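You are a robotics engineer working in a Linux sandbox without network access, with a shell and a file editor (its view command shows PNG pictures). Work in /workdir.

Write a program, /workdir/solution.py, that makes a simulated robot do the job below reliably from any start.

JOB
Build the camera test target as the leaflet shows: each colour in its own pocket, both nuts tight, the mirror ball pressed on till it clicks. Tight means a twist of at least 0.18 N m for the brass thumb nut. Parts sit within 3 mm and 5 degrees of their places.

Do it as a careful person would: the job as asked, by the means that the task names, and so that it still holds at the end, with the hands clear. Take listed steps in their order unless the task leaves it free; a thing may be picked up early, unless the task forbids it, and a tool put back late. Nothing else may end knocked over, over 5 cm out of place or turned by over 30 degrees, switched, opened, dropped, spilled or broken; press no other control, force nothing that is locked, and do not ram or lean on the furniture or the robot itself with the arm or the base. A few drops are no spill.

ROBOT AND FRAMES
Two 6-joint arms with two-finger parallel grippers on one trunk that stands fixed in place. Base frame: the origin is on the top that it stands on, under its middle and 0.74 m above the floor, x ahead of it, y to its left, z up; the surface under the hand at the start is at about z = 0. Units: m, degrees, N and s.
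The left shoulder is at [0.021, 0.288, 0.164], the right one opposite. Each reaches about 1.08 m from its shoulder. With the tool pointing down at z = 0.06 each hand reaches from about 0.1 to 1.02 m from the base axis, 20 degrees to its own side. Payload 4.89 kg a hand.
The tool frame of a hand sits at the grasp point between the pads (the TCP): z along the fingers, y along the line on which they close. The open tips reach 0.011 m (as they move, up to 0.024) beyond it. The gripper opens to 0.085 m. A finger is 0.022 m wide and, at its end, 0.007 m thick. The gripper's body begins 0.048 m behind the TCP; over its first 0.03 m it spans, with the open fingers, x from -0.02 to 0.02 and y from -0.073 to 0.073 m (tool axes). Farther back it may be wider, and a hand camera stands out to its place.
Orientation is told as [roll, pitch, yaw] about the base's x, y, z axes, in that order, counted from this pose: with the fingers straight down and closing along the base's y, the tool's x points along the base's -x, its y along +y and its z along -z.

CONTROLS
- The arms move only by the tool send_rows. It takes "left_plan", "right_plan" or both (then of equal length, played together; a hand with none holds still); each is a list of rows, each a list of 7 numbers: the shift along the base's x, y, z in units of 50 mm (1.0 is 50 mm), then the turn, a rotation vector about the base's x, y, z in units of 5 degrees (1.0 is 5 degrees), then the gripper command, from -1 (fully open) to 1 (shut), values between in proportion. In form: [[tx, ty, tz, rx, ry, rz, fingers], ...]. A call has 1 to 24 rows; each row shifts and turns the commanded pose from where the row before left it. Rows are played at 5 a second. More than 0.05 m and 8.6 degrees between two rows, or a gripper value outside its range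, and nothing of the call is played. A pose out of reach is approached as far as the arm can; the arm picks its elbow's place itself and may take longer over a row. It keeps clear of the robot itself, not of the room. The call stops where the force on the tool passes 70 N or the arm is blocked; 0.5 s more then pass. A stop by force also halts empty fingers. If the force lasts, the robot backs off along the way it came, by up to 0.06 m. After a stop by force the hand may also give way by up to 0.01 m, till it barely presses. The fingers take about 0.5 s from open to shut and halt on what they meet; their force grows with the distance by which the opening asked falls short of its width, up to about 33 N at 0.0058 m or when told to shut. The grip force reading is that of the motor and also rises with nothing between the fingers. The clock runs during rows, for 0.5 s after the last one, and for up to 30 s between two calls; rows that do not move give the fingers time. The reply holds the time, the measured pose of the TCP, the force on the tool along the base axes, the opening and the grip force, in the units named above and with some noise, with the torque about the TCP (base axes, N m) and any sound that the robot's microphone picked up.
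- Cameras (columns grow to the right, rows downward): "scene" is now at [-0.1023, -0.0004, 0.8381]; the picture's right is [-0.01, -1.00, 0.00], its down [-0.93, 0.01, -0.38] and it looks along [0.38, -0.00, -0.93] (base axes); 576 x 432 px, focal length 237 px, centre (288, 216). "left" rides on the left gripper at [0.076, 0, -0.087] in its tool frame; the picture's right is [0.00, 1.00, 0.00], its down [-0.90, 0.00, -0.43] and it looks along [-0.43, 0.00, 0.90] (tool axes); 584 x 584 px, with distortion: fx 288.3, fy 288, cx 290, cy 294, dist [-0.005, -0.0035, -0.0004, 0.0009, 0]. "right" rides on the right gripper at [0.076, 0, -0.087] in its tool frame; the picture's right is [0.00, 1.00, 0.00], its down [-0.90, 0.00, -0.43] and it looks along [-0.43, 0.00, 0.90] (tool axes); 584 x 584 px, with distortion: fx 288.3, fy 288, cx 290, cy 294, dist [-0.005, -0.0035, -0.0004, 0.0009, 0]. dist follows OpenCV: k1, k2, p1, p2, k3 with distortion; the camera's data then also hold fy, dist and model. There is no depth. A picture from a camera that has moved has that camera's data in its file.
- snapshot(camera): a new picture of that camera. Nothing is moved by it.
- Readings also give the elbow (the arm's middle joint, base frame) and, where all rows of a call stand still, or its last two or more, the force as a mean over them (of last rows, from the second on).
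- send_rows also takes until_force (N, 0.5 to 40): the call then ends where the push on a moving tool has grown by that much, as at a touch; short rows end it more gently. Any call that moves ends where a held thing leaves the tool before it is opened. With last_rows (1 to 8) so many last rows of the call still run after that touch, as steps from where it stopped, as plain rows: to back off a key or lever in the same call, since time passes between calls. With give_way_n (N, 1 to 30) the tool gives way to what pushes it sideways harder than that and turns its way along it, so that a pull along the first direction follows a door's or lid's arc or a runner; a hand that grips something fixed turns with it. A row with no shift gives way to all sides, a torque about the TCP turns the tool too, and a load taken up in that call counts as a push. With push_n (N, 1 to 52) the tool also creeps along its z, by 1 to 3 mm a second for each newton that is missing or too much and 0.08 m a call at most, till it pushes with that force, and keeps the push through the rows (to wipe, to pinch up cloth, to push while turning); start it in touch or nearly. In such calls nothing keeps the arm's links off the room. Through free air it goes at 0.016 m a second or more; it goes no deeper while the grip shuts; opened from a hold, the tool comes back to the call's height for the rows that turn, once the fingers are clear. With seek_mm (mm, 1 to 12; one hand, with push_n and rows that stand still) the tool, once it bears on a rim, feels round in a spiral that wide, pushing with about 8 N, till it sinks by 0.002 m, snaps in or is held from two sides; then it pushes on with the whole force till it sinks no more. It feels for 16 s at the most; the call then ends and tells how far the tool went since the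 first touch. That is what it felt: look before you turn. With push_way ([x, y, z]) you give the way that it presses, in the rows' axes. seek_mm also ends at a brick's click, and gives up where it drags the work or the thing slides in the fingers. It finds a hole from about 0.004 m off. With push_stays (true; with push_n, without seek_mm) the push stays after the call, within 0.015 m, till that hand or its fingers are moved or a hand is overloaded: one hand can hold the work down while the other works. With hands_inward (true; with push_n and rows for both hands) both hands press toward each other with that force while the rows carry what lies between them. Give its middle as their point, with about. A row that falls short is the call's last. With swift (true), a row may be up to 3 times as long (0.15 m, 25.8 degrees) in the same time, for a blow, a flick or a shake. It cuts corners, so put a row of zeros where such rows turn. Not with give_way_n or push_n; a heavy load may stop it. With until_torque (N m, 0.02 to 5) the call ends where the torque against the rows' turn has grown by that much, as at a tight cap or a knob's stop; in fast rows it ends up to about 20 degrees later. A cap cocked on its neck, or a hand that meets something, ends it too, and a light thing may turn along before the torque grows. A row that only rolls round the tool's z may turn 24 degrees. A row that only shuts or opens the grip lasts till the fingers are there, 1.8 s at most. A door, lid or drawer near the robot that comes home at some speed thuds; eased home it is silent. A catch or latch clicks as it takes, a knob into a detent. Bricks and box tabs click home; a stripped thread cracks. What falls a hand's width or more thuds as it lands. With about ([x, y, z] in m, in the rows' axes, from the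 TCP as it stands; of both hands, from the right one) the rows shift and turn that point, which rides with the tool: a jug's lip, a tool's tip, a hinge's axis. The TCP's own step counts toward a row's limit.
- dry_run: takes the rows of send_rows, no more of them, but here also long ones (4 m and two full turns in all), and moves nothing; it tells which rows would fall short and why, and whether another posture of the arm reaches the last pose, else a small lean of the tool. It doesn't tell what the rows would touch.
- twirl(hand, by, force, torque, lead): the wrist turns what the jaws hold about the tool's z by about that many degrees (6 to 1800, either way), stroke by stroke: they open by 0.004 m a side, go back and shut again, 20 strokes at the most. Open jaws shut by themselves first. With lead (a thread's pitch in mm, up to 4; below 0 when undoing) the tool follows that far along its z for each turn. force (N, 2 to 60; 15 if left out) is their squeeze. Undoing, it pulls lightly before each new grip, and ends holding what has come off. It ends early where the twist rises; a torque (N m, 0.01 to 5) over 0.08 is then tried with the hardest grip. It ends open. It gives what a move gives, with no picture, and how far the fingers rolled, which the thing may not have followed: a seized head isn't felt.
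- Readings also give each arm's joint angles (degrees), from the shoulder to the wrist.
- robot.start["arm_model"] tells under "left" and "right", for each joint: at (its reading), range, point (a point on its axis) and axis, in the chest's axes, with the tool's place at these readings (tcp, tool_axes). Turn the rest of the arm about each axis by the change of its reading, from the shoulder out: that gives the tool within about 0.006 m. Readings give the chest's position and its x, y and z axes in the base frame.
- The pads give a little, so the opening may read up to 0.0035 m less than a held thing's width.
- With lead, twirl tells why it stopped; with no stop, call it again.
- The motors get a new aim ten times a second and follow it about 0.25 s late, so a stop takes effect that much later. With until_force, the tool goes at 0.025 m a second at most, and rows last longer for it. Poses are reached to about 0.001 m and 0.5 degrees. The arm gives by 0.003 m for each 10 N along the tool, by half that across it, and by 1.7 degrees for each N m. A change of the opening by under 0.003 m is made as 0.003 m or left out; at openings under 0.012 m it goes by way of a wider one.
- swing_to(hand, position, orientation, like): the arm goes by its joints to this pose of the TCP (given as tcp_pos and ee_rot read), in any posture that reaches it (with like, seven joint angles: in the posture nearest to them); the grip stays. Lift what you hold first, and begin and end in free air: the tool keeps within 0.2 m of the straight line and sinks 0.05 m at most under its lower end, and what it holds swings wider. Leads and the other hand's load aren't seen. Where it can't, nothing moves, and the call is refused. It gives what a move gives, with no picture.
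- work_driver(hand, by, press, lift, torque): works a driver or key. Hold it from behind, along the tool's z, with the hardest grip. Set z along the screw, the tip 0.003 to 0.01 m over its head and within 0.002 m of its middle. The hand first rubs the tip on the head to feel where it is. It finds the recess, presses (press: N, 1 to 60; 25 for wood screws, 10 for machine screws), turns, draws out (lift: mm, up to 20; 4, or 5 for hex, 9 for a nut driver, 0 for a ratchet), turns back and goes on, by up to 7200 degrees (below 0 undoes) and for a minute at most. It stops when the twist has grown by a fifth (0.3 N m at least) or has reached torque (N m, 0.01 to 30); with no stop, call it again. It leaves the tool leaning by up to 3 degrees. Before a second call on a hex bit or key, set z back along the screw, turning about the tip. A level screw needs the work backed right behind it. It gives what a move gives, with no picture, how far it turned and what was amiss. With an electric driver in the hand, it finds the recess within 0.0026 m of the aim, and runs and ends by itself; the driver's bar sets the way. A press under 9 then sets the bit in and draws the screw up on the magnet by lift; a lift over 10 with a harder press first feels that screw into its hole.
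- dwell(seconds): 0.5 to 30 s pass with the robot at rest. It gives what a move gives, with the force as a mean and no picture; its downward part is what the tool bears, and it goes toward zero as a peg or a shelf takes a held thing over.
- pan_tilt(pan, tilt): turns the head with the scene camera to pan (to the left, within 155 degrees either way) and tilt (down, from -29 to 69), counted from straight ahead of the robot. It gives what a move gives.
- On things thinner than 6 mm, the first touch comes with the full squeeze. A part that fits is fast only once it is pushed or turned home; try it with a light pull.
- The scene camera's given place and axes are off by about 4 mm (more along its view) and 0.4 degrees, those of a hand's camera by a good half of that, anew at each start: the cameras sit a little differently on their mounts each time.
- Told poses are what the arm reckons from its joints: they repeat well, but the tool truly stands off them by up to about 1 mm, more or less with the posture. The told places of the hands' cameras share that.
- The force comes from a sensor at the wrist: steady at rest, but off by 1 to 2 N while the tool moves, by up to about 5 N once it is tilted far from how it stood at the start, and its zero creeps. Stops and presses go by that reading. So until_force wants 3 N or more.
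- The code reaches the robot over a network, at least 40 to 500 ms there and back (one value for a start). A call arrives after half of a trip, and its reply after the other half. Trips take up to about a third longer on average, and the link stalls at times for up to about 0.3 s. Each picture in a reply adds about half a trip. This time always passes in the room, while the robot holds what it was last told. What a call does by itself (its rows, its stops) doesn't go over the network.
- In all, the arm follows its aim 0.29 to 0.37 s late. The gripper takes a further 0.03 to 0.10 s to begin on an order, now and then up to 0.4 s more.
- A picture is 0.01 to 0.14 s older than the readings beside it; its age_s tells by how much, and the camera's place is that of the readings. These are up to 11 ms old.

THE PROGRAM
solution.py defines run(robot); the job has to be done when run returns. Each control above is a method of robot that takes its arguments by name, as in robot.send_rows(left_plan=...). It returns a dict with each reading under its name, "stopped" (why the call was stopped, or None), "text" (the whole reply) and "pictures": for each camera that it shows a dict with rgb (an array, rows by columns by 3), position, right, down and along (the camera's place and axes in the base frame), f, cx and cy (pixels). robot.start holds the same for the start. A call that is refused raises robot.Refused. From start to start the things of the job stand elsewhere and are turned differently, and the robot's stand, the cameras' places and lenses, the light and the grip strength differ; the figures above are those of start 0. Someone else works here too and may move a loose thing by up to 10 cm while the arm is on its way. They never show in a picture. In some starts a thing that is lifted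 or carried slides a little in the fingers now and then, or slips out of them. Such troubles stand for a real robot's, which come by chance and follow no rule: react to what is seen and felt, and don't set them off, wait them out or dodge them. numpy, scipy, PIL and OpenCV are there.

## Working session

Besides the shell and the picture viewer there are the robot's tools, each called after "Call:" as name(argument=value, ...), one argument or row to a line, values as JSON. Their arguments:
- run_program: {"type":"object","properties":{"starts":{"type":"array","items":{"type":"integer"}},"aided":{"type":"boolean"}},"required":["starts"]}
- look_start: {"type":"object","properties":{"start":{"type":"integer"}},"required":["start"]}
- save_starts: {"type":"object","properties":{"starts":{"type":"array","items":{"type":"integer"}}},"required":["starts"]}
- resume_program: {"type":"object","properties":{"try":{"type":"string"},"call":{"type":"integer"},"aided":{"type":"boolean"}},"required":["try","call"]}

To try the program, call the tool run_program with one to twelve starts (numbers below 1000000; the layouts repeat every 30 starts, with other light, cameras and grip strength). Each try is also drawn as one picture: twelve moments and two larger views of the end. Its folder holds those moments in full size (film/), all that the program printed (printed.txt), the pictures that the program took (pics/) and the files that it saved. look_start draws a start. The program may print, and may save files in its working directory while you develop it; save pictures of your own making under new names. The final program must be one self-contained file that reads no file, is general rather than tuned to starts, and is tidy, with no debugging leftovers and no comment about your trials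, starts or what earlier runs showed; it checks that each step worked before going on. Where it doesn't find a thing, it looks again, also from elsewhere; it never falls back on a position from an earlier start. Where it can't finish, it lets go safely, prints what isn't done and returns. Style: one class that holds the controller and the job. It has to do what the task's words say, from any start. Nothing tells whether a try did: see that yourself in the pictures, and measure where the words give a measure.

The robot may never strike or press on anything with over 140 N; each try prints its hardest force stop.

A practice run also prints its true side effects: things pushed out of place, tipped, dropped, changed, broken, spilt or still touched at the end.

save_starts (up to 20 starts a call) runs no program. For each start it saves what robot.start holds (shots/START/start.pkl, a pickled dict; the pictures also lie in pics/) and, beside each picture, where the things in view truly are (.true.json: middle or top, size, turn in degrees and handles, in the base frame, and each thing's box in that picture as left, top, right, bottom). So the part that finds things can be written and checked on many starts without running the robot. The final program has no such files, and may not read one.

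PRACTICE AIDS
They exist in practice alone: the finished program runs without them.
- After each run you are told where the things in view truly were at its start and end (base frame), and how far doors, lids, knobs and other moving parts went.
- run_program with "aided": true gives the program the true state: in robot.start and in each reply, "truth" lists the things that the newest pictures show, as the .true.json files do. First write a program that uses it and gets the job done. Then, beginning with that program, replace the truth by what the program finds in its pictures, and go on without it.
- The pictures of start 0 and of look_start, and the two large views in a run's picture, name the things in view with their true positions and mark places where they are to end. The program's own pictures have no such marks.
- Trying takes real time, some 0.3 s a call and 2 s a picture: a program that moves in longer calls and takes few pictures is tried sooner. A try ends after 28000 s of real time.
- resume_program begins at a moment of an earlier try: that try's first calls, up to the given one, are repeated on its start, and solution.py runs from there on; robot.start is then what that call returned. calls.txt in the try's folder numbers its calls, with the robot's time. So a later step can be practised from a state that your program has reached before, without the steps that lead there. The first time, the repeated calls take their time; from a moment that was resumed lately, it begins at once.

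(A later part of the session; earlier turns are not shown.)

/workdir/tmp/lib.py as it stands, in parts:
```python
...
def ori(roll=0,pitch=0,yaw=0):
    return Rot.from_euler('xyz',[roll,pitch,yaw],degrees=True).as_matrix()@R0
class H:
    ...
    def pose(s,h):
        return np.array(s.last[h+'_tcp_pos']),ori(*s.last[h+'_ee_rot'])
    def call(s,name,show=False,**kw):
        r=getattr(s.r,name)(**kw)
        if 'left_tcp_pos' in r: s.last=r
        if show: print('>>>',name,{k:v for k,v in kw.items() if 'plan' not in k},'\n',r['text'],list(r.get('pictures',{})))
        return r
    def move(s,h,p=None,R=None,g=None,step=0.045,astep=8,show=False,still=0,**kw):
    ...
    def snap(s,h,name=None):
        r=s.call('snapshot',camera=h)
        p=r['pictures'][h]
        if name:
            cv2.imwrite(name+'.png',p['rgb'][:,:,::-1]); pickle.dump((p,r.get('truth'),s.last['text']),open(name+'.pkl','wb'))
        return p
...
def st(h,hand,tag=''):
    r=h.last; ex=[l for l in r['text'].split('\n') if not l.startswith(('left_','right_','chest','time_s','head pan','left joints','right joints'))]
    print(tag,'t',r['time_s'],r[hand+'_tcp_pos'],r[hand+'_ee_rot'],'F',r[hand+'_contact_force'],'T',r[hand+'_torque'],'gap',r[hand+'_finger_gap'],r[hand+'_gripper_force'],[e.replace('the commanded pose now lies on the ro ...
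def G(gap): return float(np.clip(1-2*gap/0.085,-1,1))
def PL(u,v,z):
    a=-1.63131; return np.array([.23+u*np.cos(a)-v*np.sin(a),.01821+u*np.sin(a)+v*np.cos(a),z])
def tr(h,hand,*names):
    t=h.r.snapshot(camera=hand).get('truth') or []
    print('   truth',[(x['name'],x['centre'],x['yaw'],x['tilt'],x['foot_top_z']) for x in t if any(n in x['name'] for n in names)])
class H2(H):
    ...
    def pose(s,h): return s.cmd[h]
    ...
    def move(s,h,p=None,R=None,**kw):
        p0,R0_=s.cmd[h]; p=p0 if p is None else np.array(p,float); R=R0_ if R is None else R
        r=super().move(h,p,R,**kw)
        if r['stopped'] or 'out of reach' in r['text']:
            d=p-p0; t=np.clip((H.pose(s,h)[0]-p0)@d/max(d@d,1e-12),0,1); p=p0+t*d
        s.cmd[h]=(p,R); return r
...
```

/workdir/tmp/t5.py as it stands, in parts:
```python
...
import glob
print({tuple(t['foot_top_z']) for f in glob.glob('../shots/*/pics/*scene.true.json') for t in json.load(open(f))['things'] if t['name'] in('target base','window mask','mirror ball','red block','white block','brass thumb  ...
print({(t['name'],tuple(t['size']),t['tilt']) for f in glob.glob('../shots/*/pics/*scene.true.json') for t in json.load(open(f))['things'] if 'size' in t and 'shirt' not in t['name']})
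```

```bash
cd /workdir; cat runs/011_start0/printed.txt | sed 's/brass thumb //g; s/, \[0.196, 0.401, 0.012\], -91.0, 0, \[0.004, 0.02\]//' | cut -c1-260
```

```text
down t 378.9 [0.2073, 0.4005, 0.0319] [0.1, 35.0, 0.2] F [1.4, 1.0, 1.2] T [-0.15, 0.07, 0.09] gap 0.0403 0.1 []
grip t 380.1 [0.2073, 0.4005, 0.032] [0.2, 35.0, 0.2] F [1.4, 0.8, 1.3] T [-0.14, 0.09, 0.08] gap 0.0259 33.0 []
   truth [('window mask', [0.206, 0.021, 0.039], -93.0, 1, [0.027, 0.051]), ('nut', [0.201, -0.083, 0.058], -98.0, 1, [0.05, 0.066]), ('nut', [0.211, 0.125, 0.039], 14.0, 0, [0.031, 0.047]), ('mask tray', [0.259, 0.324, 0.008], -91.0, 0, [0.0, 0.015])]
insert t 389.2 [0.2108, -0.0831, 0.0674] [0.1, 35.0, 0.2] F [0.9, 1.3, 0.4] T [-0.1, 0.07, 0.05] gap 0.0255 33.0 ['stopped in row 1 (left hand): TOUCH; ']
[ 0.2113076  -0.08352647  0.066     ]
   truth [('nut', [0.2, -0.083, 0.048], -100.0, 0, [0.04, 0.056]), ('nut', [0.211, 0.125, 0.039], 14.0, 0, [0.031, 0.047])]
regrip t 398.0 [0.2003, -0.0834, 0.067] [-0.3, -0.1, 85.0] F [0.1, 0.3, 0.0] T [-0.05, 0.01, 0.01] gap 0.0364 0.0 []
twirl t 406.9 [0.1997, -0.0822, 0.0665] [0.0, -0.1, -84.7] F [0.0, 0.5, -0.2] T [-0.07, -0.02, 0.02] gap 0.0385 0.0 ['fingers rolled: 170.0', 'strokes: 2']
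5.2832911014556885
twirl t 422.9 [0.1995, -0.0825, 0.0654] [0.1, 0.0, 144.8] F [-0.6, 0.5, 0.3] T [-0.09, -0.11, 0.01] gap 0.0388 0.1 ['fingers rolled: 300.0', 'strokes: 2']
twirl t 484.6 [0.1987, -0.0826, 0.0634] [-0.7, -0.4, 145.0] F [-0.3, 0.8, -0.2] T [-0.13, -0.07, 0.02] gap 0.0388 0.0 ['fingers rolled: 900.0', 'strokes: 6']
30.85861086845398
   truth [('target base', [0.229, 0.02, 0.02], -93.0, 0, [0.0, 0.041]), ('window mask', [0.205, 0.021, 0.039], -93.0, 1, [0.027, 0.05]), ('nut', [0.199, -0.083, 0.042], -36.0, 0, [0.034, 0.05]), ('nut', [0.211, 0.125, 0.039], 14.0, 0, [0.031, 0.047]), ('mask t
twirl t 554.3 [0.1984, -0.0825, 0.0608] [0.3, 0.6, -102.7] F [0.3, 0.3, 0.3] T [-0.06, 0.03, 0.0] gap 0.0392 0.1 ['fingers rolled: 541.0', 'strokes: 8', 'stopped: it turns too hard, or the strokes slip, at about 0.24 N m']
36.70880913734436
   truth [('target base', [0.228, 0.02, 0.02], -93.0, 0, [0.0, 0.041]), ('window mask', [0.204, 0.022, 0.038], -94.0, 0, [0.027, 0.049]), ('nut', [0.198, -0.082, 0.041], 54.0, 0, [0.032, 0.049]), ('nut', [0.211, 0.125, 0.039], 14.0, 0, [0.031, 0.047]), ('mask 
twirl t 579.9 [0.1979, -0.082, 0.0601] [0.3, 0.2, -50.2] F [-0.3, 0.4, -0.5] T [-0.08, -0.06, 0.0] gap 0.0364 0.1 ['fingers rolled: 116.0', 'strokes: 4', 'stopped: the twist at the wrist rose to the torque asked for']
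12.595084428787231
   truth [('target base', [0.228, 0.02, 0.02], -93.0, 0, [0.0, 0.041]), ('window mask', [0.204, 0.022, 0.038], -94.0, 0, [0.027, 0.048]), ('nut', [0.198, -0.082, 0.04], -73.0, 0, [0.032, 0.048]), ('nut', [0.211, 0.125, 0.039], 14.0, 0, [0.031, 0.047]), ('mask 
grip t 582.6 [0.1978, -0.0819, 0.0603] [0.2, 0.2, -50.2] F [-0.5, 0.2, -0.5] T [-0.21, 0.18, 0.04] gap 0.0241 32.9 []
turn t 584.0 [0.1978, -0.0819, 0.0602] [0.2, 0.2, -50.7] F [-0.3, 1.8, 1.3] T [-0.02, -0.16, 0.18] gap 0.0241 33.0 []
turn t 585.5 [0.1978, -0.0819, 0.0602] [0.2, 0.2, -51.6] F [0.2, 0.1, -0.3] T [-0.16, 0.15, 0.2] gap 0.0241 32.5 []
turn t 586.9 [0.1978, -0.0819, 0.0602] [0.2, 0.2, -52.6] F [-0.3, -1.1, -0.4] T [-0.13, 0.07, 0.23] gap 0.0241 32.9 []
turn t 588.3 [0.1978, -0.0819, 0.0602] [0.2, 0.1, -53.6] F [0.1, 1.0, 0.8] T [-0.06, 0.1, 0.29] gap 0.0241 32.9 []
turn t 589.8 [0.1978, -0.0819, 0.0602] [0.1, 0.1, -54.8] F [-0.6, 0.1, 0.1] T [0.05, -0.33, 0.16] gap 0.0241 33.2 []
turn t 591.2 [0.1979, -0.0819, 0.0602] [0.1, 0.1, -55.5] F [-1.5, 0.4, 1.1] T [0.03, -0.31, 0.16] gap 0.0241 32.8 []
open t 592.4 [0.1978, -0.0819, 0.0601] [0.1, 0.1, -56.1] F [-0.7, 0.1, -0.6] T [-0.04, -0.13, 0.01] gap 0.0364 0.2 []
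   truth [('target base', [0.228, 0.02, 0.02], -93.0, 0, [0.0, 0.041]), ('window mask', [0.204, 0.022, 0.038], -94.0, 0, [0.027, 0.048]), ('nut', [0.198, -0.082, 0.04], -77.0, 0, [0.032, 0.048]), ('nut', [0.211, 0.125, 0.039], 14.0, 0, [0.031, 0.048]), ('mask 
```

```bash
cd /workdir
cat tmp/lib.py > solution.py; cat >> solution.py <<'E'
def run(robot):
    h=H2(robot); a='left'; h.g['right']=0; h.g[a]=G(.036)
    def blend():
        p,R=H.pose(h,a); h.cmd[a]=((p+h.cmd[a][0])/2,h.cmd[a][1])
    h.move(a,h.cmd[a][0]+[0,0,.08]); h.move(a,None,ori(0,0,-90)); h.move(a,None,ori(0,0,0)); blend()
    p=[.196,.4005]; u=.104
    R=ori(0,35,0); tip=np.array(p+[.015])-R[:,2]*0.0205
    h.move(a,[.28,.3,.15],R,g=G(.04)); blend()
    h.move(a,tip+[0,0,.05],R); blend()
    h.move(a,tip,R,until_force=5)
    h.move(a,g=1); off=H.pose(h,a)[0]-np.array(p+[.004])
    h.move(a,tip+[0,0,.1],R); blend()
    h.move(a,PL(u,-.024,.1)+off,R); blend()
    h.move(a,PL(u,-.024,.05)+off,R,still=1); blend()
    h.move(a,PL(u,-.024,.03)+off,R,until_force=4); st(h,a,'insert'); print(PL(u,-.024,.038)+off)
    h.move(a,g=G(.036))
    h.move(a,PL(u,-.024,.08)+off,R); tr(h,a,'nut')
    def at(u,z):
        h.move(a,h.cmd[a][0]*[1,1,0]+[0,0,.1],g=G(.036)); h.move(a,PL(u,-.024,.1),ori(0,0,85)); blend(); h.move(a,PL(u,-.024,z+.03),until_force=4)
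    def stroke(by):
        p=h.cmd[a][0]
        h.move(a,g=G(.023))
        n=int(np.ceil(by/22)); rows=[[0,0,-by/360*.001/n/.05,0,0,-by/n/5,G(.023)]]*n+[[0]*6+[G(.023)]]+[[0]*6+[G(.034)]]*2+[[0,0,0,0,0,by/n/5,G(.034)]]*n
        h.call('send_rows',left_plan=rows); h.cmd[a]=(p-[0,0,by/360*.001],h.cmd[a][1]); h.g[a]=G(.034)
    at(.104,.038)
    for i in range(12): stroke(165)
    st(h,a,'run2'); tr(h,a,'nut','mask','base')
    at(-.104,.037)
    for i in range(10): stroke(162)
    st(h,a,'run1'); tr(h,a,'nut','mask','base')
    for k,u in enumerate((-.104,.104,-.104,.104,-.104,.104)):
        at(u,.032); h.move(a,g=1); out=[]
        for i in range(16):
            h.move(a,None,Rot.from_euler('z',-10,degrees=True).as_matrix()@h.cmd[a][1],astep=5,still=2); out.append(h.last['left_torque'][2])
            if out[-1]>(0.1 if k<2 else 0.33): break
        print(u,out); h.move(a,g=G(.036)); tr(h,a,'nut','mask','base')
    h.move(a,h.cmd[a][0]+[0,0,.08]); h.move(a,[.26,0.02,.16],ori(0,0,0)); h.snap(a,'both')
E
```

```text
(no output)
```

Call:
resume_program(
  try="runs/009_start0",
  call=137,
  aided=true,
)

```text
start 0: the program ran to its end; ended at 594 s after 187 calls; force stops 0; side effects: none; picture: runs/012_start0/film.png
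truly, at the start (base frame, m): target base middle [0.23, 0.019, 0.02], turned -93.0 degrees; red block middle [0.225, -0.289, 0.013], turned 92.0 degrees; green block middle [0.311, -0.347, 0.013], turned -91.0 degrees; blue block middle [0.233, -0.194, 0.013], turned -91.0 degrees; white block middle [0.318, -0.258, 0.013], turned 151.0 degrees; grey block middle [0.231, -0.346, 0.013], turned -91.0 degrees; yellow block middle [0.313, -0.195, 0.013], turned -91.0 degrees; window mask middle [0.298, 0.315, 0.025], turned -90.0 degrees; brass thumb nut middle [0.196, 0.39, 0.012], turned -90.0 degrees; brass thumb nut middle [0.196, 0.32, 0.012], turned -90.0 degrees; mirror ball middle [0.192, 0.245, 0.035], turned -90.0 degrees; target leaflet middle [0.518, 0.042, 0.133], turned -95.0 degrees; yellow t-shirt middle [0.518, -0.371, 0.036], its own corners (two of the hem, then the upper outer ends) [[0.439, -0.375, 0.005], [0.511, -0.367, 0.005], [0.567, -0.469, 0.005], [0.463, -0.294, 0.005]], the middle of its top edge [0.602, -0.394, 0.009], 20% lying open; blue washing tub middle [0.515, -0.38, 0.043], turned -90.0 degrees; block tray middle [0.272, -0.27, 0.006], turned -91.0 degrees
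truly, at the end (base frame, m): target base middle [0.23, 0.019, 0.02], turned -93.0 degrees; red block middle [0.237, 0.075, 0.019], turned 86.0 degrees; green block middle [0.233, 0.019, 0.019], turned -94.0 degrees; blue block middle [0.231, -0.037, 0.019], turned -93.0 degrees; white block middle [0.181, 0.078, 0.019], turned 177.0 degrees; grey block middle [0.178, 0.022, 0.019], turned -93.0 degrees; yellow block middle [0.175, -0.034, 0.019], turned -93.0 degrees; window mask middle [0.207, 0.02, 0.038], turned -93.0 degrees; brass thumb nut middle [0.199, -0.083, 0.04], turned 165.0 degrees; brass thumb nut middle [0.212, 0.124, 0.04], turned 130.0 degrees; mirror ball middle [0.191, 0.255, 0.035], turned -91.0 degrees; block tray middle [0.272, -0.27, 0.006], turned -91.0 degrees; target leaflet middle [0.518, 0.042, 0.133], turned -95.0 degrees; yellow t-shirt middle [0.518, -0.371, 0.036], its own corners (two of the hem, then the upper outer ends) [[0.439, -0.375, 0.005], [0.511, -0.367, 0.005], [0.567, -0.469, 0.005], [0.463, -0.294, 0.005]], the middle of its top edge [0.602, -0.394, 0.009], 20% lying open; blue washing tub middle [0.515, -0.38, 0.043], turned -90.0 degrees; mask tray middle [0.259, 0.324, 0.008], turned -91.0 degrees
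0.03, 0.04, 0.02, 0.03, 0.04, 0.01, 0.03]
   truth [('target base', [0.23, 0.019, 0.02], -93.0, 0, [0.0, 0.041]), ('window mask', [0.206, 0.02, 0.038], -94.0, 0, [0.028, 0.048]), ('brass thumb nut', [0.199, -0.083, 0.041], 126.0, 0, [0.033, 0.049]), ('brass thumb nut', [0.212, 0.124, 0.04], 49.0, 0, [0.032, 0.048]), ('mask tray', [0.259, 0.324, 0.008], -91.0, 0, [0.0, 0.015])]
0.104 [0.03, 0.02, 0.02, 0.04, 0.04, 0.04, 0.05, 0.03, 0.05, 0.03, 0.04, 0.04, 0.04, 0.03, 0.03, 0.04]
   truth [('target base', [0.23, 0.019, 0.02], -93.0, 0, [0.0, 0.041]), ('window mask', [0.206, 0.02, 0.038], -94.0, 0, [0.028, 0.048]), ('brass thumb nut', [0.199, -0.084, 0.04], -40.0, 0, [0.032, 0.048]), ('brass thumb nut', [0.212, 0.124, 0.04], 49.0, 0, [0.032, 0.048]), ('mask tray', [0.259, 0.324, 0.008], -91.0, 0, [0.0, 0.015])]
-0.104 [0.01, 0.02, 0.03, 0.03, 0.03, 0.03, 0.01, 0.03, 0.04, 0.04, 0.04, 0.04, 0.05, 0.05, 0.05, 0.01]
   truth [('target base', [0.23, 0.019, 0.02], -93.0, 0, [0.0, 0.041]), ('window mask', [0.206, 0.02, 0.038], -94.0, 0, [0.028, 0.048]), ('brass thumb nut', [0.199, -0.083, 0.04], -40.0, 0, [0.032, 0.048]), ('brass thumb nut', [0.212, 0.124, 0.04], -111.0, 0, [0.032, 0.048]), ('mask tray', [0.259, 0.324, 0.008], -91.0, 0, [0.0, 0.015])]
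0.104 [0.03, 0.04, 0.05, 0.05, 0.07, 0.07, 0.07, 0.07, 0.09, 0.08, 0.09, 0.09, 0.14, 0.14, 0.07, -0.06]
   truth [('target base', [0.23, 0.019, 0.02], -93.0, 0, [0.0, 0.041]), ('window mask', [0.207, 0.02, 0.038], -93.0, 0, [0.028, 0.048]), ('brass thumb nut', [0.199, -0.083, 0.04], 179.0, 0, [0.032, 0.048]), ('brass thumb nut', [0.212, 0.124, 0.04], -111.0, 0, [0.032, 0.048]), ('mask tray', [0.259, 0.324, 0.008], -91.0, 0, [0.0, 0.015])]
-0.104 [0.1, 0.08, 0.11, 0.12, 0.05, 0.12, 0.18, 0.2, 0.18, 0.25, 0.2, 0.3, 0.39]
   truth [('target base', [0.23, 0.019, 0.02], -93.0, 0, [0.0, 0.041]), ('window mask', [0.207, 0.02, 0.038], -93.0, 0, [0.028, 0.048]), ('brass thumb nut', [0.199, -0.083, 0.04], 179.0, 0, [0.032, 0.048]), ('brass thumb nut', [0.212, 0.124, 0.04], 130.0, 0, [0.032, 0.048]), ('mask tray', [0.259, 0.324, 0.008], -91.0, 0, [0.0, 0.015])]
0.104 [0.13, 0.01, 0.08, 0.3, 0.41]
   truth [('target base', [0.23, 0.019, 0.02], -93.0, 0, [0.0, 0.041]), ('window mask', [0.207, 0.02, 0.038], -93.0, 0, [0.028, 0.048]), ('brass thumb nut', [0.199, -0.083, 0.04], 165.0, 0, [0.032, 0.048]), ('brass thumb nut', [0.212, 0.124, 0.04], 130.0, 0, [0.032, 0.048]), ('mask tray', [0.259, 0.324, 0.008], -91.0, 0, [0.0, 0.015])]
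```

```bash
cd /workdir; cat runs/012_start0/printed.txt | sed "s/brass thumb //g; s/('mask tray.*//; s/window //; s/target //" | cut -c1-290
```

```text
insert t 228.8 [0.2112, -0.0835, 0.0656] [-0.2, 35.0, -0.2] F [2.0, 0.9, -0.7] T [-0.12, 0.06, 0.15] gap 0.0252 32.7 ['stopped in row 1 (left hand): TOUCH; ']
[ 0.21125435 -0.0838482   0.0663    ]
   truth [('nut', [0.2, -0.084, 0.046], -105.0, 0, [0.038, 0.054]), ('nut', [0.212, 0.124, 0.045], -88.0, 0, [0.037, 0.053])]
run2 t 313.8 [0.1996, -0.0844, 0.0587] [-0.1, -0.3, 84.5] F [-0.1, 0.2, -0.3] T [-0.04, -0.02, -0.01] gap 0.0339 0.1 []
   truth [('base', [0.23, 0.019, 0.02], -94.0, 0, [0.0, 0.041]), ('mask', [0.206, 0.02, 0.038], -94.0, 0, [0.028, 0.048]), ('nut', [0.199, -0.084, 0.041], 126.0, 0, [0.033, 0.049]), ('nut', [0.212, 0.124, 0.045], -88.0, 0, [0.037, 0.053]), 
run1 t 380.2 [0.2121, 0.1246, 0.0582] [0.2, -0.2, -38.0] F [-0.5, 0.1, 0.3] T [-0.02, -0.08, 0.01] gap 0.0339 0.1 []
   truth [('base', [0.23, 0.019, 0.02], -93.0, 0, [0.0, 0.041]), ('mask', [0.206, 0.02, 0.038], -94.0, 0, [0.028, 0.048]), ('nut', [0.199, -0.083, 0.041], 126.0, 0, [0.033, 0.049]), ('nut', [0.212, 0.124, 0.041], -155.0, 0, [0.033, 0.049]), 
-0.104 [0.03, 0.03, 0.03, 0.03, 0.03, 0.04, 0.03, 0.03, 0.04, 0.03, 0.04, 0.02, 0.03, 0.04, 0.01, 0.03]
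   truth [('base', [0.23, 0.019, 0.02], -93.0, 0, [0.0, 0.041]), ('mask', [0.206, 0.02, 0.038], -94.0, 0, [0.028, 0.048]), ('nut', [0.199, -0.083, 0.041], 126.0, 0, [0.033, 0.049]), ('nut', [0.212, 0.124, 0.04], 49.0, 0, [0.032, 0.048]), 
0.104 [0.03, 0.02, 0.02, 0.04, 0.04, 0.04, 0.05, 0.03, 0.05, 0.03, 0.04, 0.04, 0.04, 0.03, 0.03, 0.04]
   truth [('base', [0.23, 0.019, 0.02], -93.0, 0, [0.0, 0.041]), ('mask', [0.206, 0.02, 0.038], -94.0, 0, [0.028, 0.048]), ('nut', [0.199, -0.084, 0.04], -40.0, 0, [0.032, 0.048]), ('nut', [0.212, 0.124, 0.04], 49.0, 0, [0.032, 0.048]), 
-0.104 [0.01, 0.02, 0.03, 0.03, 0.03, 0.03, 0.01, 0.03, 0.04, 0.04, 0.04, 0.04, 0.05, 0.05, 0.05, 0.01]
   truth [('base', [0.23, 0.019, 0.02], -93.0, 0, [0.0, 0.041]), ('mask', [0.206, 0.02, 0.038], -94.0, 0, [0.028, 0.048]), ('nut', [0.199, -0.083, 0.04], -40.0, 0, [0.032, 0.048]), ('nut', [0.212, 0.124, 0.04], -111.0, 0, [0.032, 0.048]), 
0.104 [0.03, 0.04, 0.05, 0.05, 0.07, 0.07, 0.07, 0.07, 0.09, 0.08, 0.09, 0.09, 0.14, 0.14, 0.07, -0.06]
   truth [('base', [0.23, 0.019, 0.02], -93.0, 0, [0.0, 0.041]), ('mask', [0.207, 0.02, 0.038], -93.0, 0, [0.028, 0.048]), ('nut', [0.199, -0.083, 0.04], 179.0, 0, [0.032, 0.048]), ('nut', [0.212, 0.124, 0.04], -111.0, 0, [0.032, 0.048]), 
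-0.104 [0.1, 0.08, 0.11, 0.12, 0.05, 0.12, 0.18, 0.2, 0.18, 0.25, 0.2, 0.3, 0.39]
   truth [('base', [0.23, 0.019, 0.02], -93.0, 0, [0.0, 0.041]), ('mask', [0.207, 0.02, 0.038], -93.0, 0, [0.028, 0.048]), ('nut', [0.199, -0.083, 0.04], 179.0, 0, [0.032, 0.048]), ('nut', [0.212, 0.124, 0.04], 130.0, 0, [0.032, 0.048]), 
0.104 [0.13, 0.01, 0.08, 0.3, 0.41]
   truth [('base', [0.23, 0.019, 0.02], -93.0, 0, [0.0, 0.041]), ('mask', [0.207, 0.02, 0.038], -93.0, 0, [0.028, 0.048]), ('nut', [0.199, -0.083, 0.04], 165.0, 0, [0.032, 0.048]), ('nut', [0.212, 0.124, 0.04], 130.0, 0, [0.032, 0.048]), 
```

```bash
cd /workdir; ls; ls tmp runs shots/0 shots/0/pics; cat tmp/lib.py
```

```text
pics
runs
shots
solution.py
start0
tmp
runs:
002_start1
004_start0
005_start0
006_start0
007_start0
008_start0
009_start0
010_start0
011_start0
012_start0

shots/0:
pics
start.pkl

shots/0/pics:
000_left.json
000_left.png
000_left.true.json
000_right.json
000_right.png
000_right.true.json
000_scene.json
000_scene.png
000_scene.true.json

tmp:
a.png
b.png
ba.py
cam.py
lib.py
sheet.py
sheet0.png
sheet1.png
sheet2.png
sheet3.png
sheet4.png
t1.py
t2.py
t3.py
t4.py
t5.py
up.py
x_base.npy
x_mask.npy
import numpy as np, cv2, pickle
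from scipy.spatial.transform import Rotation as Rot
R0=np.diag([-1.,1.,-1.])
def ori(roll=0,pitch=0,yaw=0):
    return Rot.from_euler('xyz',[roll,pitch,yaw],degrees=True).as_matrix()@R0
class H:
    def __init__(s,robot):
        s.r=robot; s.last=robot.start; s.g={'left':-1,'right':-1}
    def pose(s,h):
        return np.array(s.last[h+'_tcp_pos']),ori(*s.last[h+'_ee_rot'])
    def call(s,name,show=False,**kw):
        r=getattr(s.r,name)(**kw)
        if 'left_tcp_pos' in r: s.last=r
        if show: print('>>>',name,{k:v for k,v in kw.items() if 'plan' not in k},'\n',r['text'],list(r.get('pictures',{})))
        return r
    def move(s,h,p=None,R=None,g=None,step=0.045,astep=8,show=False,still=0,**kw):
        p0,Ra=s.pose(h)
        p=p0 if p is None else np.array(p,float); R=Ra if R is None else R
        if g is not None: s.g[h]=g
        d=p-p0; w=Rot.from_matrix(R@Ra.T).as_rotvec(degrees=True)
        n=int(max(1,np.ceil(np.linalg.norm(d)/step),np.ceil(np.linalg.norm(w)/astep)))
        rows=[list(d/n/0.05)+list(w/n/5)+[s.g[h]]]*n+[[0]*6+[s.g[h]]]*still
        for i in range(0,len(rows),24):
            r=s.call('send_rows',show=show,**{h+'_plan':rows[i:i+24]},**kw)
            if r['stopped']: break
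        return r
    def snap(s,h,name=None):
        r=s.call('snapshot',camera=h)
        p=r['pictures'][h]
        if name:
            cv2.imwrite(name+'.png',p['rgb'][:,:,::-1]); pickle.dump((p,r.get('truth'),s.last['text']),open(name+'.pkl','wb'))
        return p
    def camat(s,h,c,R,**kw):
        return s.move(h,np.array(c)-R@np.array([0.076,0,-0.087]),R,**kw)
def dry(h,hand,ps,g=-1):
    p0,Ra=h.pose(hand); rows=[]
    for p,R in ps:
        w=Rot.from_matrix(R@Ra.T).as_rotvec(degrees=True)
        rows.append(list((np.array(p)-p0)/0.05)+list(w/5)+[g]); p0,Ra=np.array(p),R
    t=h.r.dry_run(**{hand+'_plan':rows})['text']
    for a,b in (('hand would fall short',''),('degrees about the base axes',''),('no clear posture reaches the last pose from here','NOPOST'),('another posture of the arm reaches the last pose','OTHER'),('it does with the tool turned by','LEAN'),('the arm would meet',''),(' and 0.0 degrees',''),('every row is in reach','OK')): t=t.replace(a,b)
    return t
def fk(m,q):
    R=np.eye(3); t=np.zeros(3); pts=[]
    for a,p,ax,v in zip(m['at'],m['point'],m['axis'],q):
        p=np.array(p); pts.append(R@p+t+[0,0,0.164])
        Q=Rot.from_rotvec(np.array(ax)*np.radians(v-a)).as_matrix()
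        t=t+R@(p-Q@p); R=R@Q
    return R@np.array(m['tcp'])+t+[0,0,0.164],R@np.array(m['tool_axes']).T,pts
def rpy(R): return Rot.from_matrix(R@R0).as_euler('xyz',degrees=True)
def st(h,hand,tag=''):
    r=h.last; ex=[l for l in r['text'].split('\n') if not l.startswith(('left_','right_','chest','time_s','head pan','left joints','right joints'))]
    print(tag,'t',r['time_s'],r[hand+'_tcp_pos'],r[hand+'_ee_rot'],'F',r[hand+'_contact_force'],'T',r[hand+'_torque'],'gap',r[hand+'_finger_gap'],r[hand+'_gripper_force'],[e.replace('the commanded pose now lies on the row\'s line, as far along as the tool got','').replace('the force on the tool changed by as much as was asked','TOUCH') for e in ex])
def G(gap): return float(np.clip(1-2*gap/0.085,-1,1))
def PL(u,v,z):
    a=-1.63131; return np.array([.23+u*np.cos(a)-v*np.sin(a),.01821+u*np.sin(a)+v*np.cos(a),z])
def tr(h,hand,*names):
    t=h.r.snapshot(camera=hand).get('truth') or []
    print('   truth',[(x['name'],x['centre'],x['yaw'],x['tilt'],x['foot_top_z']) for x in t if any(n in x['name'] for n in names)])
class H2(H):
    def __init__(s,robot):
        super().__init__(robot); s.cmd={a:H.pose(s,a) for a in('left','right')}
    def pose(s,h): return s.cmd[h]
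    def sync(s,h): s.cmd[h]=H.pose(s,h)
    def move(s,h,p=None,R=None,**kw):
        p0,R0_=s.cmd[h]; p=p0 if p is None else np.array(p,float); R=R0_ if R is None else R
        r=super().move(h,p,R,**kw)
        if r['stopped'] or 'out of reach' in r['text']:
            d=p-p0; t=np.clip((H.pose(s,h)[0]-p0)@d/max(d@d,1e-12),0,1); p=p0+t*d
        s.cmd[h]=(p,R); return r
    def err(s,h):
        p,R=H.pose(s,h); return ((p-s.cmd[h][0])*1e3).round(1).tolist(),Rot.from_matrix(R@s.cmd[h][1].T).as_rotvec(degrees=True).round(1).tolist()
```

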